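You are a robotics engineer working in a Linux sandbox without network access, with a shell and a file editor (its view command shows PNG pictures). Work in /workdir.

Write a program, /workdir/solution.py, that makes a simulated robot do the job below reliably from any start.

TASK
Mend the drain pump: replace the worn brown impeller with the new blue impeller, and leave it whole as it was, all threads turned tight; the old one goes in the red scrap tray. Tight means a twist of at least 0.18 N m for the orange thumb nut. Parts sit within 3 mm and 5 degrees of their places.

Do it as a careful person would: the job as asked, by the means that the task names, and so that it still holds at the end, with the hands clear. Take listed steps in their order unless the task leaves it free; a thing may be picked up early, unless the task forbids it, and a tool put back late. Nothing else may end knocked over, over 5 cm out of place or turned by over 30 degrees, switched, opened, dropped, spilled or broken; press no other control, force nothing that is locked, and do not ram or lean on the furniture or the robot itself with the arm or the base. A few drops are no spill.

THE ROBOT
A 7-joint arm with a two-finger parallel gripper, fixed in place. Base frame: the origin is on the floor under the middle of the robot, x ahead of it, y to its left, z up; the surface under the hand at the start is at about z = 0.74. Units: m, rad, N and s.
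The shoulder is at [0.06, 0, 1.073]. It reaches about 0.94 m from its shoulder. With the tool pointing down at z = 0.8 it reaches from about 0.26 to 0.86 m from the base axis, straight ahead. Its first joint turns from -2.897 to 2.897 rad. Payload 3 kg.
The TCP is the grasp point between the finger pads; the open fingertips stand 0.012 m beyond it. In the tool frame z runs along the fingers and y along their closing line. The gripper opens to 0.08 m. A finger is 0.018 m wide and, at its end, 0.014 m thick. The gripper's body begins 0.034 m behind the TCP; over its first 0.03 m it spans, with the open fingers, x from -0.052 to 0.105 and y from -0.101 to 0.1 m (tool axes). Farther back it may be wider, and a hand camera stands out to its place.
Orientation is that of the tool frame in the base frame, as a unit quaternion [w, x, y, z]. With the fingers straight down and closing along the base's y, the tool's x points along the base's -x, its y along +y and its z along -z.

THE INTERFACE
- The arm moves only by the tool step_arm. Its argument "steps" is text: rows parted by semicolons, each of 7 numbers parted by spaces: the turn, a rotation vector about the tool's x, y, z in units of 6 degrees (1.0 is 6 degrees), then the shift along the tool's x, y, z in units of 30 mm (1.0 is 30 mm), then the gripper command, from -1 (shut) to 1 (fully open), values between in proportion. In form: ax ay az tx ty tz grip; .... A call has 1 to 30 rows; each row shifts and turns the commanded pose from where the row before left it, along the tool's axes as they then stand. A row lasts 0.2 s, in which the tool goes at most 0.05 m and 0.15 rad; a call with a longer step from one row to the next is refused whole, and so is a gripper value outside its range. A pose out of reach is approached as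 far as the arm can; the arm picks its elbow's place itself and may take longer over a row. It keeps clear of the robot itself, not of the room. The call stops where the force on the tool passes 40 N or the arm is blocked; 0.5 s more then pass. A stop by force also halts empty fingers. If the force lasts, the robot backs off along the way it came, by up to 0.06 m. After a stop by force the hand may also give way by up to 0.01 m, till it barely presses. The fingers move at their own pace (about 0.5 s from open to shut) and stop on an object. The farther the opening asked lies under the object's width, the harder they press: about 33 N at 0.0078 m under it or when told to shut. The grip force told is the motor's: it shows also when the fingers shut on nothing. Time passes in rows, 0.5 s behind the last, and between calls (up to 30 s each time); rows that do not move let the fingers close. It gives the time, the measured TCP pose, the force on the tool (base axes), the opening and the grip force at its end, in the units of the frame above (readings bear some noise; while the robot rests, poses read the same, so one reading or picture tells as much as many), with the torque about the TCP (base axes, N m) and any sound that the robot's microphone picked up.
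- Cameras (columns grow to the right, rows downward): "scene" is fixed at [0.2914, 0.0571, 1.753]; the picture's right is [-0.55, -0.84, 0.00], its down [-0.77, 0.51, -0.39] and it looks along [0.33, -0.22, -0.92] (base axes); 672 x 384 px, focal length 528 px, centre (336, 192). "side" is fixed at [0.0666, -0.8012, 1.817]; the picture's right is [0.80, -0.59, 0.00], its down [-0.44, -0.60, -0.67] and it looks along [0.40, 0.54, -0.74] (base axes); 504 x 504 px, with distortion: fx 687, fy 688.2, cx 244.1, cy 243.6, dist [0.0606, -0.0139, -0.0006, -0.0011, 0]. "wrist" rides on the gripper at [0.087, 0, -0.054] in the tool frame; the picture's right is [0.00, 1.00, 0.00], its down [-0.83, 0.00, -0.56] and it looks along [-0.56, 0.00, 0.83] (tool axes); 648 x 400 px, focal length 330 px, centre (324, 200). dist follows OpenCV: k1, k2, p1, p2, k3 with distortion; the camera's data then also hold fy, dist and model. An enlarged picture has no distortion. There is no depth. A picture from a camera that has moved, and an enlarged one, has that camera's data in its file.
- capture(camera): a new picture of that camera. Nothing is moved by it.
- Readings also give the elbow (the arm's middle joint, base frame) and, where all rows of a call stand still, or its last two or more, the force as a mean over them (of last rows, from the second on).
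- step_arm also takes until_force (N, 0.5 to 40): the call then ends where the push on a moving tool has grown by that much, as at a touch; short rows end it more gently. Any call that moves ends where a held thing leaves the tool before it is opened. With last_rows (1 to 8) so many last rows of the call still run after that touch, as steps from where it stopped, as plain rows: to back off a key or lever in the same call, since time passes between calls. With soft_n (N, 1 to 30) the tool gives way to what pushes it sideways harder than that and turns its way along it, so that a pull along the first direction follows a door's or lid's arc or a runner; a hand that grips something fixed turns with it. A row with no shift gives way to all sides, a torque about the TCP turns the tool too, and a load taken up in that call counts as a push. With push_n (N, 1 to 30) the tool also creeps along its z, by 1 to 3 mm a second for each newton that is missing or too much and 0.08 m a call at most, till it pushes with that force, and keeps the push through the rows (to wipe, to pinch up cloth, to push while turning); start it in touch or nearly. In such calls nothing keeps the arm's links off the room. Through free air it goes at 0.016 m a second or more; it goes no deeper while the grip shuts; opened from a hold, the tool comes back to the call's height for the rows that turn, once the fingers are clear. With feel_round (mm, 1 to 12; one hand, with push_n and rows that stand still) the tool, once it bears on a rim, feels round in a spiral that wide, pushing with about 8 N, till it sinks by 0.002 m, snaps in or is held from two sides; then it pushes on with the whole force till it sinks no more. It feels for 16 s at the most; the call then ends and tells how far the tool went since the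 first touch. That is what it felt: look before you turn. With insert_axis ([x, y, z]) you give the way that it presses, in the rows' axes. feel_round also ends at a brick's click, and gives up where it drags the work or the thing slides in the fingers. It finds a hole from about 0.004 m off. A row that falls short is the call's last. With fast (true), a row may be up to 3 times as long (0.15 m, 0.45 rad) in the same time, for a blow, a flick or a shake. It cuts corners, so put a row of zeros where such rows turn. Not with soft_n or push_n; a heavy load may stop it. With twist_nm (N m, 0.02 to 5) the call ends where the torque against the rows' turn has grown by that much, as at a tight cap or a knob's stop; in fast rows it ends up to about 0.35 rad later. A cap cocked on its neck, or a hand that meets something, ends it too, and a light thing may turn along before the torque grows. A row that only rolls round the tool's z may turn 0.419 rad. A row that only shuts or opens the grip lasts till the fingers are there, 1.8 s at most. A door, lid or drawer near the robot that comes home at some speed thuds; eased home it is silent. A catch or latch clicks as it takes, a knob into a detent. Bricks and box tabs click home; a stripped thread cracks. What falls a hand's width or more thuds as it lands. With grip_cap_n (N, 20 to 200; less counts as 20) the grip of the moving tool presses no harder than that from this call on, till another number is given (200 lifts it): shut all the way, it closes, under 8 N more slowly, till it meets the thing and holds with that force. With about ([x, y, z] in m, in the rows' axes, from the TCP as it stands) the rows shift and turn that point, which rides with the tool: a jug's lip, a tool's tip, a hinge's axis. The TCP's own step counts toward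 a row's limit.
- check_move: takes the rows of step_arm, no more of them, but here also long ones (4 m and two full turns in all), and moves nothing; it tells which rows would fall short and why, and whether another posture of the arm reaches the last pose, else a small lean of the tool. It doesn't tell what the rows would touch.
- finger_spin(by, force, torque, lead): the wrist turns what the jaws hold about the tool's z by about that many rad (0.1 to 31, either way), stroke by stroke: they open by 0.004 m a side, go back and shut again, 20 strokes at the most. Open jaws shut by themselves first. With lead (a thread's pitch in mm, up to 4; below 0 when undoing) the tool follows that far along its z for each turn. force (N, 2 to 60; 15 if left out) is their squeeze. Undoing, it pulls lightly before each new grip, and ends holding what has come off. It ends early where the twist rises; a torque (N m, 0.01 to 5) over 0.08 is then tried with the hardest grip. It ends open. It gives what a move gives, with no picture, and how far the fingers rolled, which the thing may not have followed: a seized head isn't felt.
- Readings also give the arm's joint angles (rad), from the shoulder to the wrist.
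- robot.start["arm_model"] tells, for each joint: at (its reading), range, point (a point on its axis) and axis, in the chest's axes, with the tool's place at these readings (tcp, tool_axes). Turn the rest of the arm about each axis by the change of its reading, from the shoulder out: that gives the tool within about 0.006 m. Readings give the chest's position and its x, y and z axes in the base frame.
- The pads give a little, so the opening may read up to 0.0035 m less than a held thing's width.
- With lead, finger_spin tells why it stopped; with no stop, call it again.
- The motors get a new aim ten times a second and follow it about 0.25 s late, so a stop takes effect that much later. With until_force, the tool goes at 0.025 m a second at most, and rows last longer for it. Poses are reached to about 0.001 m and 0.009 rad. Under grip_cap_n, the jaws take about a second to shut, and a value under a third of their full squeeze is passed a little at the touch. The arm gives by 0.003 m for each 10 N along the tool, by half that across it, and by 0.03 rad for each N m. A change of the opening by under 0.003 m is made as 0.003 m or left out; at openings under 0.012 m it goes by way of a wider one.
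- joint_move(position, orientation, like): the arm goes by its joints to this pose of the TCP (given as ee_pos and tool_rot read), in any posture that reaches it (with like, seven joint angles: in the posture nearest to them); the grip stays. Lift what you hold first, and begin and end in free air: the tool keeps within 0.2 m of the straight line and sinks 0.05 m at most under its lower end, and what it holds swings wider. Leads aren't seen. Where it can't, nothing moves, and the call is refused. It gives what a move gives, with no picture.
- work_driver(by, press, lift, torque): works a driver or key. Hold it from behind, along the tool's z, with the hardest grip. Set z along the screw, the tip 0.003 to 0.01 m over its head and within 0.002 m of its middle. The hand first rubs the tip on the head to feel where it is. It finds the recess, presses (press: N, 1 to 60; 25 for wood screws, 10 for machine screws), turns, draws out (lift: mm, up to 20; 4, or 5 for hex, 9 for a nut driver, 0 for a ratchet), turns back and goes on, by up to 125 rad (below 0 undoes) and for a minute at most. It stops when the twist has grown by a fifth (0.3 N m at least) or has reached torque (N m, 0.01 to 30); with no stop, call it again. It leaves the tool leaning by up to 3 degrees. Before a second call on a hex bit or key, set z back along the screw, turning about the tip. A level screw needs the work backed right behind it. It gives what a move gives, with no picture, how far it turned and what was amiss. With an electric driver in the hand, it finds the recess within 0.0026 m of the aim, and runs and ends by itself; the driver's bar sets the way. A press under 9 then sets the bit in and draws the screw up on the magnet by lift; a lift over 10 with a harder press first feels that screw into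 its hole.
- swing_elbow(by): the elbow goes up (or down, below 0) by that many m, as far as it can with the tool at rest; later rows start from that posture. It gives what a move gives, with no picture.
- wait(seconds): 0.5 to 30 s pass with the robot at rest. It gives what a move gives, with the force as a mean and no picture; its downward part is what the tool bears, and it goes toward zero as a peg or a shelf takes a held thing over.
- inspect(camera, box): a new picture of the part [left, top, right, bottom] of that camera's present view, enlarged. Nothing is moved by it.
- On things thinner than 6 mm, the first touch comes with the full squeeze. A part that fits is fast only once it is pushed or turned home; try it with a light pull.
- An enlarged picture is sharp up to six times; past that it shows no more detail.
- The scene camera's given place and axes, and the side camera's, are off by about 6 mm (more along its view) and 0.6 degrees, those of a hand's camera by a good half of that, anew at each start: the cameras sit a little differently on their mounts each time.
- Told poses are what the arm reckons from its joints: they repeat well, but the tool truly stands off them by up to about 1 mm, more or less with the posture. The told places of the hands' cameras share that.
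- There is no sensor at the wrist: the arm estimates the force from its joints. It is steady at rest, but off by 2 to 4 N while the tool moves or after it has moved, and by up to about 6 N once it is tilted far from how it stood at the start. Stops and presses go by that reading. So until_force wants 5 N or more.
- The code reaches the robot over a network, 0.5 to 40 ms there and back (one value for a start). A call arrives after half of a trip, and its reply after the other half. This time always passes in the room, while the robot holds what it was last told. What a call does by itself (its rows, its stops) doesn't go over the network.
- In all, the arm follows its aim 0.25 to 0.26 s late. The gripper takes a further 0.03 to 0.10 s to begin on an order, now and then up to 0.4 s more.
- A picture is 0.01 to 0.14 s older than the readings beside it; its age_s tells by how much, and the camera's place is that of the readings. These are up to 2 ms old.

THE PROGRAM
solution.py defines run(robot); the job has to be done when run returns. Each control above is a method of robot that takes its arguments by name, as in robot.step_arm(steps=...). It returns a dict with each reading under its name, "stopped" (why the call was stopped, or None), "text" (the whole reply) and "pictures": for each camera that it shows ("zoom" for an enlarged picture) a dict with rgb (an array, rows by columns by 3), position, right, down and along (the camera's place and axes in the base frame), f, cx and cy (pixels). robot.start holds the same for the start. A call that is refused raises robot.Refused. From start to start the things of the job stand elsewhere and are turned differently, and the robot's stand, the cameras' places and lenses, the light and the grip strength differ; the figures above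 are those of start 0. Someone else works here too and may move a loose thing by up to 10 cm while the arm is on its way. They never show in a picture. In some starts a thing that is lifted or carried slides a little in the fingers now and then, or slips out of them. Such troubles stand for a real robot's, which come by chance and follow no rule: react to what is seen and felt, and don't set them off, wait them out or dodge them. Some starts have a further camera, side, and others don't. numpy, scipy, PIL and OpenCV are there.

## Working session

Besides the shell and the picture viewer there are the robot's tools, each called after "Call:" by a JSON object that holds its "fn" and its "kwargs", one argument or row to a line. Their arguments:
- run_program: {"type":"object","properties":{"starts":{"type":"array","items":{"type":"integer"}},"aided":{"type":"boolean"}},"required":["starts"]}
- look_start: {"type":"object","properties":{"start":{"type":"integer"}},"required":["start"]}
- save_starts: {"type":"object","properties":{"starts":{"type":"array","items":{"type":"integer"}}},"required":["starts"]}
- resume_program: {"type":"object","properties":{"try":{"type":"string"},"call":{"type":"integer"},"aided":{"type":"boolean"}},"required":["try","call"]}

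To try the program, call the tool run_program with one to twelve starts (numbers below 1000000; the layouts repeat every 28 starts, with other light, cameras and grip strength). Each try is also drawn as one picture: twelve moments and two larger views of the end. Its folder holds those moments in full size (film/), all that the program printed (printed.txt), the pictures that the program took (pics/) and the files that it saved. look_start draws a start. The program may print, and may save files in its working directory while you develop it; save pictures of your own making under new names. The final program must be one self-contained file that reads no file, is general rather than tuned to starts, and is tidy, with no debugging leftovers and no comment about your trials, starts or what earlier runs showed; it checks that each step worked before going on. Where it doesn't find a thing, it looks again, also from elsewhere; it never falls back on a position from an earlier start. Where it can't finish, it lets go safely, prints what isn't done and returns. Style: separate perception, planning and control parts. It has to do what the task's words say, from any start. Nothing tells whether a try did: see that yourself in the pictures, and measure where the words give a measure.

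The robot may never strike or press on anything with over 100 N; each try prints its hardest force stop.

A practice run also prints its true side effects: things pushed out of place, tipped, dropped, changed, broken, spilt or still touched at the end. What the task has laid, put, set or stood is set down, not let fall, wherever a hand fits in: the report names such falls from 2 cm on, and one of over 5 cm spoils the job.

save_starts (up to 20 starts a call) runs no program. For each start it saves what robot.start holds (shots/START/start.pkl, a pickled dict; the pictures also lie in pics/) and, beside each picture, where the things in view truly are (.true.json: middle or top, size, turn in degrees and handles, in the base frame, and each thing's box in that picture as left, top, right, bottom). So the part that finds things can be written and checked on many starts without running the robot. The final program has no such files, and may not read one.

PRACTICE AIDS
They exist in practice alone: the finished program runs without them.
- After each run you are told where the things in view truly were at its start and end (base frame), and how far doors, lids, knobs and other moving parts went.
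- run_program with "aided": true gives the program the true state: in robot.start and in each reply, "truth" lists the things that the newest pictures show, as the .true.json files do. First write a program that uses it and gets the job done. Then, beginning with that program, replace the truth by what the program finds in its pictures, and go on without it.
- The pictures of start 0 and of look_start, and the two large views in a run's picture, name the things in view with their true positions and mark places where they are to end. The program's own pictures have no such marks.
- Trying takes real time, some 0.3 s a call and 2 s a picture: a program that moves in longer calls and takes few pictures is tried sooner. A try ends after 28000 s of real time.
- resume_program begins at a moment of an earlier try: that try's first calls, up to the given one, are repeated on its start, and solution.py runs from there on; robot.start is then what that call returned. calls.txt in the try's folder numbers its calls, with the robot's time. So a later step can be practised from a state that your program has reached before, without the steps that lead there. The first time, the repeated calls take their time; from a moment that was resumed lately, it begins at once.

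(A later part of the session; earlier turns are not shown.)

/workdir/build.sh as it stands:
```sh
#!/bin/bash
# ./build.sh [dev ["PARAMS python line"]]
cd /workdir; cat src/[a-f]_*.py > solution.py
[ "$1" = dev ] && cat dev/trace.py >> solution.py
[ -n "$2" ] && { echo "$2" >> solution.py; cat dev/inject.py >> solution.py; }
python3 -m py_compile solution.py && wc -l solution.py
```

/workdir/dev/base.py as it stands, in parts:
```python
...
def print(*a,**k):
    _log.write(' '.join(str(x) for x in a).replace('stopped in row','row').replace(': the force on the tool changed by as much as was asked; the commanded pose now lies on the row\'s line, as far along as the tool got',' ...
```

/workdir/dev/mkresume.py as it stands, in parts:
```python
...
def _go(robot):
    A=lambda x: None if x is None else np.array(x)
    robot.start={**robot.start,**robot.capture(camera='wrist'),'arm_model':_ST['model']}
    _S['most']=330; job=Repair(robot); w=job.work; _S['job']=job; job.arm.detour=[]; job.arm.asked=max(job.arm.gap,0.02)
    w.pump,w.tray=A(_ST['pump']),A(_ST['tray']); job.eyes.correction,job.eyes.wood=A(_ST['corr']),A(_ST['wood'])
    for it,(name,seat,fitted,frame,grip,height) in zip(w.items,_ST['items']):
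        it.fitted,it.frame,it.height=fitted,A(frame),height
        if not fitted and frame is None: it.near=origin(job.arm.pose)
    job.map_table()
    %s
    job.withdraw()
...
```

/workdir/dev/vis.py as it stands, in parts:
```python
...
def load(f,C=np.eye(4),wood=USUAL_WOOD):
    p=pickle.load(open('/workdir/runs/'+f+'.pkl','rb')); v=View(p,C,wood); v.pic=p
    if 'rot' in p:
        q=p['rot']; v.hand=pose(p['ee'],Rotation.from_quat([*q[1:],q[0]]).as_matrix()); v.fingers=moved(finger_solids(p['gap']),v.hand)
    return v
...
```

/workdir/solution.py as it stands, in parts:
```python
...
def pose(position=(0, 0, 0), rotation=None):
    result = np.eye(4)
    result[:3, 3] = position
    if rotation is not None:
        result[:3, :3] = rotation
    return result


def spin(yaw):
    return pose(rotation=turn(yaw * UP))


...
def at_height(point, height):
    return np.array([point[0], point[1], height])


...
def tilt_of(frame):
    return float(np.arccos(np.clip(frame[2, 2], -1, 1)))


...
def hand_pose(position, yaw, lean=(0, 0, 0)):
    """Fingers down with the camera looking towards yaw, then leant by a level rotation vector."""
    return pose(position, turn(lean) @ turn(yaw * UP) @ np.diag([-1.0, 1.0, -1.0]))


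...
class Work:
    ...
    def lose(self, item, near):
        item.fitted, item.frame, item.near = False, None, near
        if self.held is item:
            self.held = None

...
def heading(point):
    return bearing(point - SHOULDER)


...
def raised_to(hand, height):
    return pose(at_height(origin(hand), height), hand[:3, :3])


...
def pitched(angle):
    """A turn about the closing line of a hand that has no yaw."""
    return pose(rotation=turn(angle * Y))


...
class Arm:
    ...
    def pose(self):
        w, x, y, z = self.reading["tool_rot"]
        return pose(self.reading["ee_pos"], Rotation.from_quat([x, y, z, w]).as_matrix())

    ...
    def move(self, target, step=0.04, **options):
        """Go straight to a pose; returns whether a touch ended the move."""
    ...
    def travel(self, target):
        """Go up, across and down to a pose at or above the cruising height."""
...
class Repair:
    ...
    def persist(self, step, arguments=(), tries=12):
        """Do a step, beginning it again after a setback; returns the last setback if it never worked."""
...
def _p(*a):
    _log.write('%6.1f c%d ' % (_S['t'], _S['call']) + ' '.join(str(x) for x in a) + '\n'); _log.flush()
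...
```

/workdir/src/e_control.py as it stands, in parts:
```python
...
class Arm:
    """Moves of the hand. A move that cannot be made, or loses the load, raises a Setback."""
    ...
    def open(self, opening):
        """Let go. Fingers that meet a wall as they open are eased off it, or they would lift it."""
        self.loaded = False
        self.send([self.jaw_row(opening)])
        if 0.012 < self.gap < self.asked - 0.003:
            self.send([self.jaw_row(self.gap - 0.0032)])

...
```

Call:
{"fn": "run_program", "kwargs": {
  "starts": [68,69,70,71,72,73,74,75,76,77,78,79],
  "aided": false
}}

```text
start 68: the program ran to its end; ended at 1348 s after 951 calls; force stops 0; side effects: none; picture: runs/041_start68/film.png
truly, at the start (base frame, m): pump body middle [0.169, 0.525, 0.79], turned -25.0 degrees; blue impeller middle [-0.122, 0.676, 0.761], turned -64.0 degrees; seal ring middle [0.169, 0.525, 0.819], turned -25.0 degrees; pump cover middle [0.175, 0.537, 0.846], turned -25.0 degrees; orange thumb nut middle [0.191, 0.572, 0.84], turned -25.0 degrees; orange thumb nut middle [0.118, 0.52, 0.84], turned -25.0 degrees; orange thumb nut middle [0.199, 0.482, 0.84], turned -25.0 degrees; worn brown impeller middle [0.169, 0.525, 0.815], turned -25.0 degrees; scrap top [0.454, 0.632, 0.744], turned -11.0 degrees
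truly, at the end (base frame, m): pump body middle [0.169, 0.523, 0.79], turned -26.0 degrees; blue impeller middle [0.169, 0.523, 0.815], turned -146.0 degrees; seal ring middle [0.168, 0.523, 0.819], turned -25.0 degrees; pump cover middle [0.174, 0.534, 0.846], turned -26.0 degrees; orange thumb nut middle [0.191, 0.57, 0.84], turned -43.0 degrees; orange thumb nut middle [0.117, 0.519, 0.84], turned 68.0 degrees; orange thumb nut middle [0.198, 0.48, 0.84], turned -31.0 degrees; worn brown impeller middle [0.453, 0.632, 0.761], turned -70.0 degrees; scrap top [0.454, 0.632, 0.744], turned -11.0 degrees; red scrap tray middle [0.454, 0.632, 0.754], turned -11.0 degrees; yellow t-shirt middle [0.521, 0.918, 0.776], its own corners (two of the hem, then the upper outer ends) [[0.526, 0.839, 0.745], [0.517, 0.911, 0.745], [0.619, 0.967, 0.745], [0.444, 0.863, 0.745]], the middle of its top edge [0.544, 1.002, 0.749], 20% lying open; blue washing tub middle [0.53, 0.915, 0.782], turned 0.0 degrees
The impeller is replaced, the nuts are tight and the worn impeller is in the scrap tray.

start 69: the program ran to its end; ended at 1275 s after 869 calls; force stops 0; side effects: none; picture: runs/041_start69/film.png
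truly, at the start (base frame, m): pump body middle [0.281, 0.587, 0.79], turned -13.0 degrees; blue impeller middle [-0.02, 0.61, 0.761], turned -160.0 degrees; seal ring middle [0.281, 0.587, 0.819], turned -13.0 degrees; pump cover middle [0.284, 0.599, 0.846], turned -13.0 degrees; orange thumb nut middle [0.293, 0.637, 0.84], turned -13.0 degrees; orange thumb nut middle [0.232, 0.572, 0.84], turned -13.0 degrees; orange thumb nut middle [0.319, 0.551, 0.84], turned -13.0 degrees; scrap top [0.54, 0.652, 0.744], turned 34.0 degrees
truly, at the end (base frame, m): pump body middle [0.281, 0.586, 0.79], turned -14.0 degrees; blue impeller middle [0.28, 0.586, 0.815], turned -164.0 degrees; seal ring middle [0.281, 0.587, 0.819], turned -15.0 degrees; pump cover middle [0.284, 0.6, 0.846], turned -14.0 degrees; orange thumb nut middle [0.293, 0.637, 0.84], turned 67.0 degrees; orange thumb nut middle [0.231, 0.572, 0.84], turned 85.0 degrees; orange thumb nut middle [0.318, 0.55, 0.84], turned 169.0 degrees; worn brown impeller middle [0.527, 0.625, 0.761], turned -69.0 degrees; scrap top [0.54, 0.652, 0.744], turned 34.0 degrees; red scrap tray middle [0.54, 0.652, 0.754], turned 34.0 degrees; yellow t-shirt middle [0.671, 0.918, 0.776], its own corners (two of the hem, then the upper outer ends) [[0.676, 0.839, 0.745], [0.667, 0.911, 0.745], [0.769, 0.967, 0.745], [0.594, 0.863, 0.745]], the middle of its top edge [0.694, 1.002, 0.749], 20% lying open; blue washing tub middle [0.68, 0.915, 0.782], turned 0.0 degrees; pump leaflet middle [0.256, 0.936, 0.873], turned 4.0 degrees
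The impeller is replaced, the nuts are tight and the worn impeller is in the scrap tray.

start 70: the program ran to its end; ended at 1671 s after 1116 calls; force stops 0; side effects: none; picture: runs/041_start70/film.png
truly, at the start (base frame, m): pump body middle [0.097, 0.746, 0.79], turned -11.0 degrees; blue impeller middle [-0.141, 0.742, 0.761], turned -13.0 degrees; seal ring middle [0.097, 0.746, 0.819], turned -11.0 degrees; pump cover middle [0.1, 0.759, 0.846], turned -11.0 degrees; orange thumb nut middle [0.107, 0.797, 0.84], turned -11.0 degrees; orange thumb nut middle [0.048, 0.729, 0.84], turned -11.0 degrees; orange thumb nut middle [0.136, 0.711, 0.84], turned -11.0 degrees; scrap top [0.486, 0.666, 0.744], turned 22.0 degrees; spares tray middle [-0.11, 0.737, 0.748], turned 6.0 degrees
truly, at the end (base frame, m): pump body middle [0.097, 0.744, 0.79], turned -12.0 degrees; blue impeller middle [0.097, 0.744, 0.815], turned 48.0 degrees; seal ring middle [0.098, 0.744, 0.819], turned 27.0 degrees; pump cover middle [0.099, 0.757, 0.846], turned -12.0 degrees; orange thumb nut middle [0.108, 0.795, 0.84], turned 58.0 degrees; orange thumb nut middle [0.048, 0.728, 0.84], turned -16.0 degrees; orange thumb nut middle [0.136, 0.71, 0.84], turned 145.0 degrees; worn brown impeller middle [0.468, 0.644, 0.761], turned -60.0 degrees; scrap top [0.486, 0.666, 0.744], turned 22.0 degrees; red scrap tray middle [0.486, 0.666, 0.754], turned 22.0 degrees; yellow t-shirt middle [0.571, 0.968, 0.776], its own corners (two of the hem, then the upper outer ends) [[0.575, 0.889, 0.745], [0.567, 0.961, 0.745], [0.669, 1.017, 0.745], [0.494, 0.913, 0.745]], the middle of its top edge [0.594, 1.052, 0.749], 20% lying open; blue washing tub middle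 [0.58, 0.965, 0.782], turned 0.0 degrees
The impeller is replaced, the nuts are tight and the worn impeller is in the scrap tray.

start 71: the program ran to its end; ended at 1278 s after 897 calls; force stops 0; side effects: none; picture: runs/041_start71/film.png
truly, at the start (base frame, m): pump body middle [0.45, -0.318, 0.79], turned -67.0 degrees; blue impeller middle [0.581, -0.018, 0.761], turned -83.0 degrees; seal ring middle [0.45, -0.318, 0.819], turned -67.0 degrees; pump cover middle [0.462, -0.313, 0.846], turned -67.0 degrees; orange thumb nut middle [0.497, -0.298, 0.84], turned -67.0 degrees; orange thumb nut middle [0.408, -0.287, 0.84], turned -67.0 degrees; orange thumb nut middle [0.443, -0.37, 0.84], turned -67.0 degrees; worn brown impeller middle [0.45, -0.318, 0.815], turned -67.0 degrees; scrap top [0.558, -0.581, 0.744], turned -127.0 degrees
truly, at the end (base frame, m): pump body middle [0.449, -0.318, 0.79], turned -67.0 degrees; blue impeller middle [0.45, -0.317, 0.815], turned -141.0 degrees; seal ring middle [0.449, -0.317, 0.819], turned -68.0 degrees; pump cover middle [0.462, -0.312, 0.846], turned -68.0 degrees; orange thumb nut middle [0.497, -0.297, 0.84], turned 52.0 degrees; orange thumb nut middle [0.408, -0.286, 0.84], turned 51.0 degrees; orange thumb nut middle [0.443, -0.369, 0.84], turned -147.0 degrees; worn brown impeller middle [0.553, -0.577, 0.761], turned -140.0 degrees; scrap top [0.558, -0.581, 0.744], turned -127.0 degrees; red scrap tray middle [0.558, -0.581, 0.754], turned -127.0 degrees; yellow t-shirt middle [0.868, -0.67, 0.776], its own corners (two of the hem, then the upper outer ends) [[0.789, -0.675, 0.745], [0.861, -0.667, 0.745], [0.918, -0.769, 0.745], [0.813, -0.593, 0.745]], the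 middle of its top edge [0.952, -0.693, 0.749], 20% lying open; blue washing tub middle [0.865, -0.68, 0.782], turned -90.0 degrees; pump leaflet middle [0.868, -0.282, 0.873], turned -77.0 degrees
The impeller is replaced, the nuts are tight and the worn impeller is in the scrap tray.

start 72: the program ran to its end; ended at 1351 s after 922 calls; force stops 0; side effects: none; picture: runs/041_start72/film.png
truly, at the start (base frame, m): pump body middle [0.026, 0.511, 0.79], turned -12.0 degrees; blue impeller middle [-0.156, 0.717, 0.761], turned 80.0 degrees; pump cover middle [0.029, 0.524, 0.846], turned -12.0 degrees; orange thumb nut middle [0.037, 0.562, 0.84], turned -12.0 degrees; orange thumb nut middle [-0.023, 0.495, 0.84], turned -12.0 degrees; orange thumb nut middle [0.065, 0.476, 0.84], turned -12.0 degrees; scrap top [0.393, 0.683, 0.744], turned -10.0 degrees
truly, at the end (base frame, m): pump body middle [0.026, 0.51, 0.79], turned -12.0 degrees; blue impeller middle [0.026, 0.511, 0.815], turned -32.0 degrees; pump cover middle [0.028, 0.524, 0.846], turned -13.0 degrees; orange thumb nut middle [0.037, 0.561, 0.84], turned 89.0 degrees; orange thumb nut middle [-0.024, 0.495, 0.84], turned 98.0 degrees; orange thumb nut middle [0.064, 0.475, 0.84], turned 167.0 degrees; worn brown impeller middle [0.391, 0.681, 0.761], turned -49.0 degrees; scrap top [0.393, 0.683, 0.744], turned -10.0 degrees; red scrap tray middle [0.393, 0.683, 0.754], turned -10.0 degrees; yellow t-shirt middle [0.521, 0.918, 0.776], its own corners (two of the hem, then the upper outer ends) [[0.526, 0.839, 0.745], [0.517, 0.911, 0.745], [0.619, 0.967, 0.745], [0.444, 0.863, 0.745]], the middle of its top edge [0.544, 1.002, 0.749], 20% lying open;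 blue washing tub middle [0.53, 0.915, 0.782], turned 0.0 degrees; pump leaflet middle [0.07, 0.926, 0.873], turned 8.0 degrees
The impeller is replaced, the nuts are tight and the worn impeller is in the scrap tray.

start 73: the program ran to its end; ended at 1281 s after 884 calls; force stops 0; side effects: none; picture: runs/041_start73/film.png
truly, at the start (base frame, m): pump body middle [0.532, -0.102, 0.79], turned -41.0 degrees; blue impeller middle [0.578, 0.18, 0.761], turned 167.0 degrees; seal ring middle [0.532, -0.102, 0.819], turned -41.0 degrees; pump cover middle [0.541, -0.092, 0.846], turned -41.0 degrees; orange thumb nut middle [0.566, -0.063, 0.84], turned -41.0 degrees; orange thumb nut middle [0.481, -0.093, 0.84], turned -41.0 degrees; orange thumb nut middle [0.549, -0.151, 0.84], turned -41.0 degrees; worn brown impeller middle [0.532, -0.102, 0.815], turned -41.0 degrees; scrap top [0.58, -0.381, 0.744], turned -69.0 degrees; red scrap tray middle [0.58, -0.381, 0.754], turned -69.0 degrees
truly, at the end (base frame, m): pump body middle [0.532, -0.103, 0.79], turned -41.0 degrees; blue impeller middle [0.531, -0.103, 0.815], turned 168.0 degrees; seal ring middle [0.531, -0.102, 0.819], turned -34.0 degrees; pump cover middle [0.54, -0.093, 0.846], turned -41.0 degrees; orange thumb nut middle [0.566, -0.064, 0.84], turned 97.0 degrees; orange thumb nut middle [0.481, -0.093, 0.84], turned -18.0 degrees; orange thumb nut middle [0.549, -0.152, 0.84], turned 123.0 degrees; worn brown impeller middle [0.581, -0.38, 0.761], turned -150.0 degrees; scrap top [0.58, -0.381, 0.744], turned -69.0 degrees; red scrap tray middle [0.58, -0.381, 0.754], turned -69.0 degrees; yellow t-shirt middle [0.868, -0.471, 0.776], its own corners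 (two of the hem, then the upper outer ends) [[0.789, -0.475, 0.745], [0.861, -0.467, 0.745], [0.917, -0.569, 0.745], [0.813, -0.394, 0.745]], the middle of its top edge [0.952, -0.494, 0.749], 20% lying open; blue washing tub middle [0.865, -0.48, 0.782], turned -90.0 degrees
The impeller is replaced, the nuts are tight and the worn impeller is in the scrap tray.

start 74: the program ran to its end; ended at 1296 s after 877 calls; force stops 0; side effects: none; picture: runs/041_start74/film.png
truly, at the start (base frame, m): pump body middle [0.639, -0.032, 0.79], turned -82.0 degrees; blue impeller middle [0.638, 0.16, 0.761], turned 77.0 degrees; pump cover middle [0.652, -0.03, 0.846], turned -82.0 degrees; orange thumb nut middle [0.69, -0.025, 0.84], turned -82.0 degrees; orange thumb nut middle [0.607, 0.009, 0.84], turned -82.0 degrees; orange thumb nut middle [0.62, -0.081, 0.84], turned -82.0 degrees; worn brown impeller middle [0.639, -0.032, 0.815], turned -82.0 degrees; scrap top [0.606, -0.361, 0.744], turned -107.0 degrees; red scrap tray middle [0.606, -0.361, 0.754], turned -107.0 degrees
truly, at the end (base frame, m): pump body middle [0.64, -0.03, 0.79], turned -84.0 degrees; blue impeller middle [0.64, -0.03, 0.815], turned 86.0 degrees; pump cover middle [0.653, -0.028, 0.846], turned -84.0 degrees; orange thumb nut middle [0.691, -0.025, 0.84], turned 11.0 degrees; orange thumb nut middle [0.609, 0.012, 0.84], turned -114.0 degrees; orange thumb nut middle [0.619, -0.078, 0.84], turned -54.0 degrees; worn brown impeller middle [0.608, -0.361, 0.761], turned 180.0 degrees; scrap top [0.606, -0.361, 0.744], turned -107.0 degrees; red scrap tray middle [0.606, -0.361, 0.754], turned -107.0 degrees; yellow t-shirt middle [0.868, -0.521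, 0.776], its own corners (two of the hem, then the upper outer ends) [[0.789, -0.525, 0.745], [0.861, -0.517, 0.745], [0.917, -0.619, 0.745], [0.813, -0.444, 0.745]], the middle of its top edge [0.952, -0.544, 0.749], 20% lying open; blue washing tub middle [0.865, -0.53, 0.782], turned -90.0 degrees; pump leaflet middle [0.898, -0.083, 0.873], turned -85.0 degrees
The impeller is replaced, the nuts are tight and the worn impeller is in the scrap tray.

start 75: the program ran to its end; ended at 1263 s after 886 calls; force stops 0; side effects: none; picture: runs/041_start75/film.png
truly, at the start (base frame, m): pump body middle [0.67, 0.228, 0.79], turned 24.0 degrees; blue impeller middle [0.447, 0.522, 0.761], turned 68.0 degrees; seal ring middle [0.67, 0.228, 0.819], turned 24.0 degrees; pump cover middle [0.664, 0.24, 0.846], turned 24.0 degrees; orange thumb nut middle [0.648, 0.275, 0.84], turned 24.0 degrees; orange thumb nut middle [0.64, 0.186, 0.84], turned 24.0 degrees; orange thumb nut middle [0.722, 0.223, 0.84], turned 24.0 degrees; worn brown impeller middle [0.67, 0.228, 0.815], turned 24.0 degrees; scrap top [0.914, 0.072, 0.744], turned -35.0 degrees
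truly, at the end (base frame, m): pump body middle [0.668, 0.229, 0.79], turned 24.0 degrees; blue impeller middle [0.669, 0.229, 0.815], turned 94.0 degrees; seal ring middle [0.668, 0.23, 0.819], turned 13.0 degrees; pump cover middle [0.662, 0.242, 0.846], turned 24.0 degrees; orange thumb nut middle [0.647, 0.277, 0.84], turned -23.0 degrees; orange thumb nut middle [0.638, 0.187, 0.84], turned 159.0 degrees; orange thumb nut middle [0.72, 0.224, 0.84], turned 28.0 degrees; worn brown impeller middle [0.883, 0.075, 0.761], turned 50.0 degrees; scrap top [0.914, 0.072, 0.744], turned -35.0 degrees; red scrap tray middle [0.914, 0.072, 0.754], turned -35.0 degrees; yellow t-shirt middle [1.159, 0.21, 0.776], its own corners (two of the hem, then the upper outer ends) [[1.106, 0.151, 0.745], [1.151, 0.208, 0.745], [1.263, 0.175, 0.745], [1.066, 0.226, 0.745]], the middle of its top edge [1.234, 0.253, 0.749], 20% lying open; blue washing tub middle [1.163, 0.202, 0.782], turned -45.0 degrees
The impeller is replaced, the nuts are tight and the worn impeller is in the scrap tray.

start 76: the program ran to its end; ended at 1312 s after 892 calls; force stops 0; side effects: none; picture: runs/041_start76/film.png
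truly, at the start (base frame, m): pump body middle [0.513, -0.104, 0.79], turned -70.0 degrees; blue impeller middle [0.643, 0.088, 0.761], turned 154.0 degrees; seal ring middle [0.513, -0.104, 0.819], turned -70.0 degrees; pump cover middle [0.525, -0.1, 0.846], turned -70.0 degrees; orange thumb nut middle [0.562, -0.086, 0.84], turned -70.0 degrees; orange thumb nut middle [0.473, -0.071, 0.84], turned -70.0 degrees; orange thumb nut middle [0.504, -0.155, 0.84], turned -70.0 degrees; worn brown impeller middle [0.513, -0.104, 0.815], turned -70.0 degrees; scrap top [0.627, -0.481, 0.744], turned -78.0 degrees; red scrap tray middle [0.627, -0.481, 0.754], turned -78.0 degrees
truly, at the end (base frame, m): pump body middle [0.513, -0.104, 0.79], turned -70.0 degrees; blue impeller middle [0.512, -0.104, 0.815], turned 50.0 degrees; seal ring middle [0.512, -0.104, 0.819], turned -130.0 degrees; pump cover middle [0.524, -0.099, 0.846], turned -70.0 degrees; orange thumb nut middle [0.561, -0.086, 0.84], turned -126.0 degrees; orange thumb nut middle [0.473, -0.07, 0.84], turned 90.0 degrees; orange thumb nut middle [0.503, -0.155, 0.84], turned -28.0 degrees; worn brown impeller middle [0.629, -0.48, 0.761], turned -170.0 degrees; scrap top [0.627, -0.481, 0.744], turned -78.0 degrees; red scrap tray middle [0.627, -0.481, 0.754], turned -78.0 degrees; yellow t-shirt middle [0.868, -0.57, 0.776], its own corners (two of the hem, then the upper outer ends) [[0.789, -0.575, 0.745], [0.861, -0.567, 0.745], [0.918, -0.669, 0.745], [0.813, -0.493, 0.745]], the middle of its top edge [0.952, -0.593, 0.749], 20% lying open; blue washing tub middle [0.865, -0.58, 0.782], turned -90.0 degrees; pump leaflet middle [0.876, -0.188, 0.873], turned -92.0 degrees
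The impeller is replaced, the nuts are tight and the worn impeller is in the scrap tray.

start 77: the program ran to its end; ended at 1262 s after 870 calls; force stops 0; side effects: none; picture: runs/041_start77/film.png
truly, at the start (base frame, m): pump body middle [0.619, -0.182, 0.79], turned -109.0 degrees; blue impeller middle [0.567, 0.125, 0.761], turned 102.0 degrees; seal ring middle [0.619, -0.182, 0.819], turned -109.0 degrees; pump cover middle [0.631, -0.186, 0.846], turned -109.0 degrees; orange thumb nut middle [0.668, -0.199, 0.84], turned -109.0 degrees; orange thumb nut middle [0.608, -0.131, 0.84], turned -109.0 degrees; orange thumb nut middle [0.58, -0.216, 0.84], turned -109.0 degrees; worn brown impeller middle [0.619, -0.182, 0.815], turned -109.0 degrees; scrap top [0.606, -0.425, 0.744], turned -98.0 degrees; spares tray middle [0.581, 0.161, 0.748], turned -93.0 degrees
truly, at the end (base frame, m): pump body middle [0.62, -0.181, 0.79], turned -109.0 degrees; blue impeller middle [0.62, -0.181, 0.815], turned 20.0 degrees; seal ring middle [0.62, -0.181, 0.819], turned -109.0 degrees; pump cover middle [0.633, -0.185, 0.846], turned -109.0 degrees; orange thumb nut middle [0.669, -0.198, 0.84], turned -169.0 degrees; orange thumb nut middle [0.61, -0.13, 0.84], turned -133.0 degrees; orange thumb nut middle [0.581, -0.215, 0.84], turned 74.0 degrees; worn brown impeller middle [0.609, -0.422, 0.761], turned 170.0 degrees; scrap top [0.607, -0.425, 0.744], turned -98.0 degrees; red scrap tray middle [0.607, -0.425, 0.754], turned -98.0 degrees; yellow t-shirt middle [0.868, -0.52, 0.776], its own corners (two of the hem, then the upper outer ends) [[0.789, -0.525, 0.745], [0.861, -0.517, 0.745], [0.918, -0.619, 0.745], [0.813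, -0.443, 0.745]], the middle of its top edge [0.952, -0.543, 0.749], 20% lying open; blue washing tub middle [0.865, -0.53, 0.782], turned -90.0 degrees; pump leaflet middle [0.863, -0.122, 0.873], turned -88.0 degrees
The impeller is replaced, the nuts are tight and the worn impeller is in the scrap tray.

start 78: the program ran to its end; ended at 1332 s after 942 calls; force stops 0; side effects: none; picture: runs/041_start78/film.png
truly, at the start (base frame, m): pump body middle [0.673, -0.133, 0.79], turned -101.0 degrees; blue impeller middle [0.668, 0.078, 0.761], turned 141.0 degrees; seal ring middle [0.673, -0.133, 0.819], turned -101.0 degrees; pump cover middle [0.686, -0.135, 0.846], turned -101.0 degrees; orange thumb nut middle [0.724, -0.143, 0.84], turned -101.0 degrees; orange thumb nut middle [0.656, -0.083, 0.84], turned -101.0 degrees; orange thumb nut middle [0.639, -0.172, 0.84], turned -101.0 degrees; worn brown impeller middle [0.673, -0.133, 0.815], turned -101.0 degrees; scrap top [0.601, -0.441, 0.744], turned -94.0 degrees; spares tray middle [0.652, 0.115, 0.748], turned -108.0 degrees
truly, at the end (base frame, m): pump body middle [0.673, -0.132, 0.79], turned -101.0 degrees; blue impeller middle [0.673, -0.132, 0.815], turned 29.0 degrees; pump cover middle [0.686, -0.134, 0.846], turned -101.0 degrees; orange thumb nut middle [0.724, -0.142, 0.84], turned -71.0 degrees; orange thumb nut middle [0.656, -0.083, 0.84], turned 130.0 degrees; orange thumb nut middle [0.639, -0.171, 0.84], turned 160.0 degrees; worn brown impeller middle [0.604, -0.44, 0.761], turned -174.0 degrees; scrap top [0.601, -0.441, 0.744], turned -94.0 degrees; red scrap tray middle [0.601, -0.441, 0.754], turned -94.0 degrees; yellow t-shirt middle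 [0.868, -0.57, 0.776], its own corners (two of the hem, then the upper outer ends) [[0.789, -0.575, 0.745], [0.861, -0.567, 0.745], [0.918, -0.669, 0.745], [0.813, -0.493, 0.745]], the middle of its top edge [0.952, -0.593, 0.749], 20% lying open; blue washing tub middle [0.865, -0.58, 0.782], turned -90.0 degrees; pump leaflet middle [0.887, -0.17, 0.873], turned -91.0 degrees
The impeller is replaced, the nuts are tight and the worn impeller is in the scrap tray.

start 79: the program ran to its end; ended at 1416 s after 1003 calls; force stops 0; side effects: none; picture: runs/041_start79/film.png
truly, at the start (base frame, m): pump body middle [0.591, -0.06, 0.79], turned -86.0 degrees; blue impeller middle [0.634, 0.094, 0.761], turned -50.0 degrees; pump cover middle [0.604, -0.059, 0.846], turned -86.0 degrees; orange thumb nut middle [0.643, -0.056, 0.84], turned -86.0 degrees; orange thumb nut middle [0.562, -0.016, 0.84], turned -86.0 degrees; orange thumb nut middle [0.568, -0.106, 0.84], turned -86.0 degrees; scrap top [0.573, -0.452, 0.744], turned -122.0 degrees; spares tray middle [0.61, 0.115, 0.748], turned -90.0 degrees
truly, at the end (base frame, m): pump body middle [0.591, -0.061, 0.79], turned -87.0 degrees; blue impeller middle [0.591, -0.061, 0.815], turned -157.0 degrees; pump cover middle [0.605, -0.06, 0.846], turned -87.0 degrees; orange thumb nut middle [0.643, -0.058, 0.84], turned -125.0 degrees; orange thumb nut middle [0.562, -0.017, 0.84], turned 62.0 degrees; orange thumb nut middle [0.567, -0.107, 0.84], turned 67.0 degrees; worn brown impeller middle [0.575, -0.453, 0.761], turned -179.0 degrees; scrap top [0.573, -0.452, 0.744], turned -122.0 degrees; red scrap tray middle [0.573, -0.452, 0.754], turned -122.0 degrees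; yellow t-shirt middle [0.868, -0.571, 0.776], its own corners (two of the hem, then the upper outer ends) [[0.789, -0.575, 0.745], [0.861, -0.567, 0.745], [0.917, -0.669, 0.745], [0.813, -0.494, 0.745]], the middle of its top edge [0.952, -0.594, 0.749], 20% lying open; blue washing tub middle [0.865, -0.58, 0.782], turned -90.0 degrees
The impeller is replaced, the nuts are tight and the worn impeller is in the scrap tray.
```

```bash
cd /workdir; for d in runs/041_start*; do echo "== $d $(grep -c 'TWIST True' $d/log.txt) tight; ring $(grep 'SEAT seal ring' $d/log.txt | tail -1 | awk '{print $6,$7}') $(grep END $d/log.txt | awk '{print $4,$5}')"; grep -h '!!\|EXAMINE' $d/log.txt | cut -c1-150; grep -h -i "thud\|crack" $d/log.txt | sed 's/.*\(heard.*\)/\1/I' | cut -c1-100; done
```

```text
== runs/041_start68 6 tight; ring True -0.83 cpu 53
== runs/041_start69 6 tight; ring True -0.01 cpu 49
== runs/041_start70 6 tight; ring True 0.37 cpu 105
  12.6 c2 !! SETBACK in find_pump the hand was blocked 
 355.9 c185 !! SETBACK in set_down the load slipped out of the fingers []
 373.1 c199 EXAMINE thumb nut True [79.7 596.7 756.3 y-154.3 t179.6] []
 433.7 c239 EXAMINE thumb nut True [155.2 573.8 752.7 y92.1 t90.3] []
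 724.4 c442 !! SETBACK in hold_straight the load slipped out of the fingers []
 742.8 c457 EXAMINE seal ring True [271.1 682.7 740.0 y-0.1 t0.0] []
 815.9 c500 !! SETBACK in insert the seal ring did not go down on its seat []
 830.2 c511 !! SETBACK in reach_loose the fingers met something on their way down []
 837.9 c516 !! SETBACK in reach_loose the seal ring is not where it was []
 856.9 c530 EXAMINE seal ring True [303.9 629.9 740.0 y0.1 t0.0] []
 952.5 c610 !! SETBACK in lift the load slipped out of the fingers []
 970.6 c625 EXAMINE thumb nut True [71.7 569.2 740.0 y-0.0 t0.0] []
heard: thud
== runs/041_start71 6 tight; ring True -0.75 cpu 68
== runs/041_start72 6 tight; ring True -0.7 cpu 81
 478.0 c272 !! SETBACK in lift the load slipped out of the fingers []
 495.3 c287 EXAMINE cover True [25.6 509.5 827.6 y-11.1 t0.0] []
== runs/041_start73 6 tight; ring True 0.14 cpu 52
== runs/041_start74 6 tight; ring True -0.76 cpu 44
== runs/041_start75 6 tight; ring True -0.62 cpu 47
== runs/041_start76 6 tight; ring True -0.45 cpu 56
== runs/041_start77 6 tight; ring True -0.4 cpu 46
== runs/041_start78 6 tight; ring True -1.14 cpu 54
 587.2 c363 !! SETBACK in insert the new impeller has slid in the fingers []
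== runs/041_start79 6 tight; ring True -1.05 cpu 66
 325.5 c182 !! SETBACK in set_down the load slipped out of the fingers []
 343.7 c197 EXAMINE thumb nut True [444.9 -165.5 740.0 y-0.1 t0.0] []
 994.6 c637 !! SETBACK in reach_loose the thumb nut is not between the fingers []
1013.9 c652 EXAMINE thumb nut True [617.8 -190.5 740.0 y0.4 t0.0] []
heard: thud
```

```bash
cd /workdir; head -12 runs/041_start70/log.txt | cut -c1-260; echo ...; awk '$1>790 && $1<838' runs/041_start70/log.txt | grep -v "look \|^.*> " | cut -c1-175 | sed 's/q567.*el [-0-9.]*//' ; python3 - <<'EOF'
import pickle,numpy as np
st=pickle.load(open('/workdir/shots/14/start.pkl','rb')); print(st['ee_pos'],st['joint angles'],st['elbow'])
EOF
```

```text
   0.0 c0 > survey 
   0.0 c1     spot_pump [97.2 754.6 740.0 y-11.5 t0.0] 11.8s
   0.0 c1 > find_pump 
  12.6 c2     arm 2  [-0.124, 0.4392, 1.049] F [0.4, 0.3, 0.6] Mz -0.1 gap 0.08 0.0 q567 [0.115, 0.991, 1.878] el 0.03 STOP stopped in row 2: the arm was blocked (arm near the robot's body); the
  12.6 c2 !! SETBACK in find_pump the hand was blocked 
  12.6 c2 > back_off 
  13.3 c3     arm 1  [-0.1241, 0.439, 1.0487] F [0.4, 0.0, 0.5] Mz -0.09 gap 0.08 0.1 q567 [0.115, 0.991, 1.878] el 0.03 
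  13.3 c3 > survey 
  13.3 c4     spot_pump [97.2 754.6 740.0 y-11.5 t0.0] 14.4s
  13.3 c4 > find_pump 
  28.6 c5     arm 2  [-0.1243, 0.4389, 1.0805] F [-1.1, 0.2, -1.3] Mz -0.18 gap 0.08 0.0 q567 [0.106, 1.075, 1.883] el 0.03 
  31.3 c6     arm 11  [0.0908, 0.6207, 1.08] F [-0.3, 1.1, -1.1] Mz -0.01 gap 0.08 0.0 q567 [-0.047, 1.169, 0.024] el -0.01 
...
 800.7 c486     arm 2 {'push_n': 8, 'feel_round': 3} [0.0974, 0.7466, 0.8371] F [0.2, 7.9, 2.5] Mz -0.1 gap 0.0548 41.7  
 800.7 c486 FEEL None | t: 800.7 / ee_pos: [0.0974, 0.7466, 0.8371] / tool_rot: [0.002, -0.649, 0.761, -0.003] / ft_force: [0.2, 7.9, 2.5] / mean force: [0.92, 0.1, 7.57] / mo
 802.9 c487     arm 6  [0.0975, 0.7441, 0.8584] F [1.4, 0.0, -1.9] Mz -0.19 gap 0.0435 11.2  
 803.8 c488     arm 2  [0.0972, 0.7435, 0.915] F [2.0, 0.1, 0.2] Mz -0.04 gap 0.0435 10.8  
 803.8 c489    LOAD seal ring True [-0.07 -1.24  0.37] tilt [-1.7 -0.3] []
 803.8 c489    PLAN 0.07 ('at', array([0.2683, 0.6832, 0.7618]), 'lean 0 bend 0.75 wrist 0.0 cost 0') 0.1s
 805.8 c490     arm 5  [0.2687, 0.684, 0.9151] F [0.0, -0.7, -0.7] Mz -0.11 gap 0.0435 11.0  
 806.5 c491     arm 1  [0.2685, 0.6831, 0.9153] F [0.4, -0.5, -0.5] Mz -0.15 gap 0.0435 11.0  
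 806.5 c492    LOAD seal ring True [-0.2  -1.35  0.17] tilt [-2.1 -0.3] []
 808.1 c493     arm 5  [0.2691, 0.6832, 0.7798] F [1.8, 1.2, -0.2] Mz -0.06 gap 0.0435 10.9  
 810.9 c494     arm 15 {'until_force': 5} [0.2688, 0.6826, 0.7658] F [2.2, 0.5, 2.0] Mz -0.03 gap 0.0435 11.2  STOP stopped in row 11: the
 811.6 c495     arm 1  [0.2679, 0.6817, 0.7689] F [1.6, 1.0, -0.4] Mz -0.13 gap 0.0435 10.5  
 812.9 c496     arm 7 {'until_force': 5} [0.2681, 0.6833, 0.7658] F [1.7, 1.3, 0.8] Mz 0.15 gap 0.0435 10.7  STOP stopped in row 4: the fo
 813.8 c497     arm 1  [0.2682, 0.6834, 0.7658] F [1.6, 1.2, 1.0] Mz 0.13 gap 0.0696 0.0  
 815.0 c498     arm 3  [0.2677, 0.683, 0.796] F [0.9, 2.3, 0.3] Mz -0.19 gap 0.0696 0.0  
 815.9 c499     arm 2  [0.268, 0.6829, 0.8454] F [-0.1, -1.2, -1.4] Mz -0.07 gap 0.0696 0.0  
 815.9 c500     track 2 [269.4 681.6 740.0 y-0.3 t0.0] e1.00 c1.00 0.1s
 815.9 c500 !! SETBACK in insert the seal ring did not go down on its seat []
 816.7 c501     arm 1  [0.2681, 0.6829, 0.8456] F [-0.1, -1.2, -1.2] Mz -0.09 gap 0.0696 0.0  
 817.8 c502     arm 3  [0.2688, 0.6826, 0.9144] F [1.5, 0.1, -0.1] Mz -0.06 gap 0.0696 0.1  
 817.8 c502    PLAN 0.074 ('at', array([0.2694, 0.6816, 0.7605]), 'lean 0 bend 0.75 wrist -1.7 cost 0') 0.1s
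 821.1 c503     arm 13  [0.2692, 0.6819, 0.9148] F [-0.2, -0.5, -1.3] Mz -0.12 gap 0.0696 0.1  
 821.8 c504     arm 1  [0.27, 0.6811, 0.9147] F [-0.2, -0.7, -0.4] Mz -0.08 gap 0.0696 0.0  
 821.8 c505     track 2 [269.5 681.3 740.0 y-0.3 t0.0] e1.00 c0.98 0.1s
 821.8 c505    PLAN 0.074 ('at', array([0.2695, 0.6813, 0.7605]), 'lean 0 bend 0.75 wrist -1.7 cost 0') 0.1s
 823.0 c506     arm 1  [0.2698, 0.6815, 0.9151] F [0.3, -1.2, -1.1] Mz -0.07 gap 0.0734 0.1  
 824.7 c507     arm 5  [0.2686, 0.6813, 0.7884] F [0.8, 1.0, 0.3] Mz -0.01 gap 0.0734 0.1  
 825.4 c508     arm 1 {'until_force': 8} [0.2687, 0.6812, 0.7885] F [0.7, 0.8, 0.4] Mz -0.02 gap 0.0734 0.1  
 827.7 c509     arm 8 {'until_force': 8} [0.2699, 0.6822, 0.7667] F [0.5, 1.7, 1.9] Mz -0.06 gap 0.0734 0.1  STOP stopped in row 8: the for
 828.4 c510     arm 1  [0.2699, 0.6815, 0.7694] F [2.0, 0.5, 0.1] Mz -0.02 gap 0.0734 0.0  
 830.2 c511     arm 6 {'until_force': 8} [0.2692, 0.6817, 0.7659] F [2.3, -0.1, 2.0] Mz -0.07 gap 0.0734 0.3  STOP stopped in row 6: the fo
 830.2 c511 !! SETBACK in reach_loose the fingers met something on their way down []
 830.9 c512     arm 1  [0.2697, 0.6814, 0.7658] F [1.3, 1.0, 2.6] Mz -0.1 gap 0.0734 0.1  
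 832.4 c513     arm 5  [0.2702, 0.6805, 0.9144] F [2.2, 0.2, -1.1] Mz -0.21 gap 0.0734 0.0  
 832.4 c513    PLAN 0.074 ('at', array([0.2695, 0.6813, 0.7605]), 'lean 0 bend 0.75 wrist 1.1 cost 0') 0.2s
 837.2 c514     arm 20  [0.2697, 0.6813, 0.9143] F [0.0, -0.7, 0.1] Mz -0.06 gap 0.0734 0.0  
 837.9 c515     arm 1  [0.2686, 0.6821, 0.9154] F [0.6, -1.3, -0.4] Mz -0.05 gap 0.0734 0.1  
 837.9 c516     track 2 [284.7 669.1 740.0 y-0.3 t0.0] e0.22 c0.22 0.2s
 837.9 c516 !! SETBACK in reach_loose the seal ring is not where it was []
[0.3175, 0.4439, 1.0831] [1.014, -0.11, 0.031, 2.168, 0.003, 1.086, 1.044] [0.083, 0.0411, 1.3961]
```

```bash
cd /workdir
cat dev/flip.txt; grep -n "> park seal ring\|> scrap\|> hold_straight seal" runs/041_start73/log.txt | head; grep -l "flip\|FLIP" runs/0[23]*/log.txt | head
```

```text
g=globals(); go,so,tr=grips_of,settings_of,Arm.trundle
g['grips_of']=lambda *a:[(1000*h[2,0]+1000*h[2,3],h) for c,h in go(*a)]
g['settings_of']=lambda it,p:[(-400*tilt_of(h@it.grip)+3000*h[2,3],h) for c,h in so(it,p)]
Arm.trundle=lambda s,way: tr(s,-1.5*way)
print(job.persist(job.park,(w.ring,)))
g['grips_of'],g['settings_of'],Arm.trundle=go,so,tr
_p('!! NOW RECOVER')
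print(job.persist(job.fit,(w.ring,)))
351: 499.3 c283 > park seal ring
391: 526.6 c309 > scrap worn impeller
492: 592.3 c371 > hold_straight seal ring
```

```bash
cd /workdir; python3 dev/mkresume.py 041_start73 309 "$(cat dev/flip.txt)"; sed -i "s/_S\['most'\]=330/_S['most']=450/" solution.py
```

```text
2180 solution.py
```

Call:
{"fn": "resume_program", "kwargs": {
  "try": "041_start73",
  "call": 309,
  "aided": true
}}

```text
start 73: the program ran to its end; ended at 674 s after 97 calls; force stops 0; side effects: none; picture: runs/042_start73/film.png
truly, at the start (base frame, m): pump body middle [0.532, -0.102, 0.79], turned -41.0 degrees; blue impeller middle [0.578, 0.18, 0.761], turned 167.0 degrees; seal ring middle [0.532, -0.102, 0.819], turned -41.0 degrees; pump cover middle [0.541, -0.092, 0.846], turned -41.0 degrees; orange thumb nut middle [0.566, -0.063, 0.84], turned -41.0 degrees; orange thumb nut middle [0.481, -0.093, 0.84], turned -41.0 degrees; orange thumb nut middle [0.549, -0.151, 0.84], turned -41.0 degrees; worn brown impeller middle [0.532, -0.102, 0.815], turned -41.0 degrees; scrap top [0.58, -0.381, 0.744], turned -69.0 degrees; red scrap tray middle [0.58, -0.381, 0.754], turned -69.0 degrees
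truly, at the end (base frame, m): pump body middle [0.531, -0.103, 0.79], turned -41.0 degrees; blue impeller middle [0.578, 0.18, 0.761], turned 167.0 degrees; seal ring middle [0.531, -0.104, 0.819], turned 37.0 degrees; pump cover middle [0.358, -0.2, 0.759], turned -100.0 degrees; orange thumb nut middle [0.448, -0.264, 0.748], turned -90.0 degrees; orange thumb nut middle [0.517, 0.08, 0.748], turned 111.0 degrees; orange thumb nut middle [0.612, 0.06, 0.748], turned -161.0 degrees; worn brown impeller middle [0.532, -0.103, 0.815], turned -41.0 degrees; scrap top [0.58, -0.381, 0.744], turned -69.0 degrees; red scrap tray middle [0.58, -0.381, 0.754], turned -69.0 degrees; pump leaflet middle [0.865, -0.043, 0.873], turned -104.0 degrees; spares tray middle [0.606, 0.217, 0.748], turned -94.0 degrees
None
None
```

```bash
cd /workdir; grep -h '!!\|EXAMINE\|PLAN\|LOAD\|SEAT' runs/042_start73/log.txt | cut -c1-170
```

```text
 543.4 c14    PLAN 0.074 ('at', array([0.4166, 0.0373, 0.7592]), 'lean 30 bend -0.29 wrist 0.5 cost 259') 0.2s
 551.0 c18    PLAN 0.074 ('at', array([0.4161, 0.0381, 0.7592]), 'lean 30 bend -0.29 wrist 0.5 cost 259') 0.2s
 569.1 c34    LOAD seal ring True [-4.53 -0.19  0.47] tilt [-27.6  -0.3] [([0.417, 0.042, 0.903], -58.0, 1)]
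 569.1 c34    PLAN 0.07 ('at', array([0.6832, 0.0031, 0.7737]), 'lean 57 bend -0.17 wrist 1.1 cost 1720') 0.1s
 574.7 c38    LOAD seal ring True [-4.12  0.47  0.03] tilt [-26.6   0. ] [([0.687, -0.008, 0.973], 15.0, 86)]
 607.4 c58 EXAMINE seal ring True [691.8 -13.3 740.0 y-0.0 t0.0] [([0.692, -0.013, 0.747], -23.0, 0)]
 607.4 c58 !! NOW RECOVER
 607.4 c58    PLAN 0.074 ('at', array([ 0.6918, -0.0133,  0.7605]), 'lean 0 bend 0.55 wrist -0.8 cost 0') 0.1s
 621.0 c62    PLAN 0.074 ('at', array([ 0.6922, -0.0126,  0.7605]), 'lean 0 bend 0.55 wrist -0.8 cost 0') 0.2s
 636.6 c76    LOAD seal ring True [1.18 0.85 0.7 ] tilt [1.2 0.3] [([0.69, -0.013, 0.903], -17.0, 0)]
 639.4 c79    LOAD seal ring True [1.33 0.84 0.65] tilt [1.4 0.1] [([0.531, -0.105, 0.903], 33.0, 0)]
 641.1 c81    LOAD seal ring True [1.37 0.63 0.55] tilt [ 1.4 -0.1] [([0.531, -0.104, 0.839], 33.0, 0)]
 670.9 c94    SEAT seal ring True -0.33 [([0.531, -0.104, 0.819], 37.0, 0)]
```

```bash
cd /workdir; cat > dev/flip.txt <<'EOF'
g=globals(); go=grips_of; r=w.ring; arm=job.arm
for k in range(4):
    g['grips_of']=lambda *a:[(1000*h[2,0]+1000*h[2,3],h) for c,h in go(*a)]
    print(job.persist(job.hold,(r,))); g['grips_of']=go
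    p=np.array([0.50,0.10,0.885]); arm.travel(hand_pose(at_height(p,1.05),heading(p)+np.pi/2))
    hs=[pose(p)@spin(heading(p)+np.pi/2)@pitched(s*(1.7+0.05*k))@hand_pose((0,0,0),0) for s in (-1,1)]
    h=max(hs,key=lambda h:tilt_of(h@r.grip)); _p('!! tilt',tilt_of(h@r.grip))
    arm.move(raised_to(h,1.0)); arm.move(h,step=0.02); arm.open(0.08); arm.move(raised_to(h,1.05)); w.lose(r,p); arm.move(hand_pose(at_height(p,1.05),heading(p)+np.pi/2))
    job.persist(job.locate,(r,))
    if tilt_of(r.frame)>2.5: break
_p('!! NOW RECOVER')
print(job.persist(job.fit,(r,)))
EOF
python3 dev/mkresume.py 041_start73 309 "$(cat dev/flip.txt)"; sed -i "s/_S\['most'\]=330/_S['most']=520/" solution.py; python3 -m py_compile solution.py
```

```text
2180 solution.py
```

Call:
{"fn": "resume_program", "kwargs": {
  "try": "041_start73",
  "call": 309,
  "aided": true
}}

```text
start 73: the program ran to its end; ended at 729 s after 135 calls; force stops 0; side effects: none; picture: runs/043_start73/film.png
truly, at the start (base frame, m): pump body middle [0.532, -0.102, 0.79], turned -41.0 degrees; blue impeller middle [0.578, 0.18, 0.761], turned 167.0 degrees; seal ring middle [0.532, -0.102, 0.819], turned -41.0 degrees; pump cover middle [0.541, -0.092, 0.846], turned -41.0 degrees; orange thumb nut middle [0.566, -0.063, 0.84], turned -41.0 degrees; orange thumb nut middle [0.481, -0.093, 0.84], turned -41.0 degrees; orange thumb nut middle [0.549, -0.151, 0.84], turned -41.0 degrees; worn brown impeller middle [0.532, -0.102, 0.815], turned -41.0 degrees; scrap top [0.58, -0.381, 0.744], turned -69.0 degrees; red scrap tray middle [0.58, -0.381, 0.754], turned -69.0 degrees
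truly, at the end (base frame, m): pump body middle [0.532, -0.102, 0.79], turned -41.0 degrees; blue impeller middle [0.578, 0.18, 0.761], turned 167.0 degrees; seal ring middle [0.532, -0.102, 0.819], turned -140.0 degrees; pump cover middle [0.358, -0.2, 0.759], turned -100.0 degrees; orange thumb nut middle [0.448, -0.264, 0.748], turned -90.0 degrees; orange thumb nut middle [0.513, 0.064, 0.748], turned -31.0 degrees; orange thumb nut middle [0.612, 0.06, 0.748], turned -161.0 degrees; worn brown impeller middle [0.532, -0.102, 0.815], turned -41.0 degrees; scrap top [0.58, -0.381, 0.744], turned -69.0 degrees; red scrap tray middle [0.58, -0.381, 0.754], turned -69.0 degrees; pump leaflet middle [0.865, -0.043, 0.873], turned -104.0 degrees; spares tray middle [0.606, 0.217, 0.748], turned -94.0 degrees
None
None
```

```bash
cd /workdir; grep -h '!!\|EXAMINE\|PLAN\|LOAD\|SEAT' runs/043_start73/log.txt | cut -c1-150
```

```text
 543.5 c14    PLAN 0.074 ('at', array([0.4166, 0.0373, 0.7592]), 'lean 30 bend -0.29 wrist 0.5 cost 259') 0.2s
 551.3 c18    PLAN 0.074 ('at', array([0.4164, 0.0381, 0.7592]), 'lean 30 bend -0.29 wrist 0.5 cost 259') 0.2s
 571.9 c34 !! tilt 2.2233802010769077
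 598.9 c52 EXAMINE seal ring True [485.9 115.7 755.6 y-51.5 t179.2] [([0.486, 0.116, 0.747], 32.0, 180)]
 598.9 c52 !! NOW RECOVER
 598.9 c52    PLAN 0.074 ('at', array([0.4846, 0.1196, 0.7579]), 'lean 18 bend 0.12 wrist -2.3 cost 1344') 0.3s
 617.0 c57    PLAN 0.074 ('at', array([0.4855, 0.1196, 0.7579]), 'lean 18 bend 0.14 wrist -2.3 cost 1344') 0.3s
 636.9 c74    LOAD seal ring True [ 2.93  0.4  22.78] tilt [17.7 -0.3] [([0.486, 0.115, 0.905], 35.0, 180)]
 636.9 c75    LOAD seal ring True [ 2.95  0.45 22.75] tilt [17.7 -0.4] [([0.486, 0.115, 0.904], 35.0, 180)]
 636.9 c75    PLAN 0.07 ('at', array([0.6828, 0.0019, 0.776 ]), 'lean 57 bend -0.17 wrist 1.1 cost 731') 0.1s
 645.1 c79    LOAD seal ring True [ 3.07  0.55 23.09] tilt [18.  -0.5] [([0.686, -0.006, 0.967], -156.0, 105)]
 678.2 c100 EXAMINE seal ring True [669.9 35.5 740.0 y0.0 t0.0] [([0.67, 0.036, 0.747], -174.0, 0)]
 678.2 c100    PLAN 0.074 ('at', array([0.6699, 0.0355, 0.7605]), 'lean 0 bend 0.51 wrist -0.7 cost 0') 0.2s
 694.9 c104    PLAN 0.074 ('at', array([0.6704, 0.0362, 0.7605]), 'lean 0 bend 0.51 wrist -0.7 cost 0') 0.2s
 705.9 c115    LOAD seal ring True [-0.13  0.34  0.21] tilt [0.1 0.2] [([0.669, 0.037, 0.901], -175.0, 0)]
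 708.2 c118    LOAD seal ring True [-0.14  0.62  0.47] tilt [-0.   0.2] [([0.533, -0.103, 0.901], -136.0, 0)]
 710.0 c120    LOAD seal ring True [-0.09  0.75  0.31] tilt [-0.  0.] [([0.532, -0.102, 0.839], -135.0, 0)]
 725.9 c132    SEAT seal ring True 0.04 [([0.532, -0.102, 0.819], -140.0, 0)]
```

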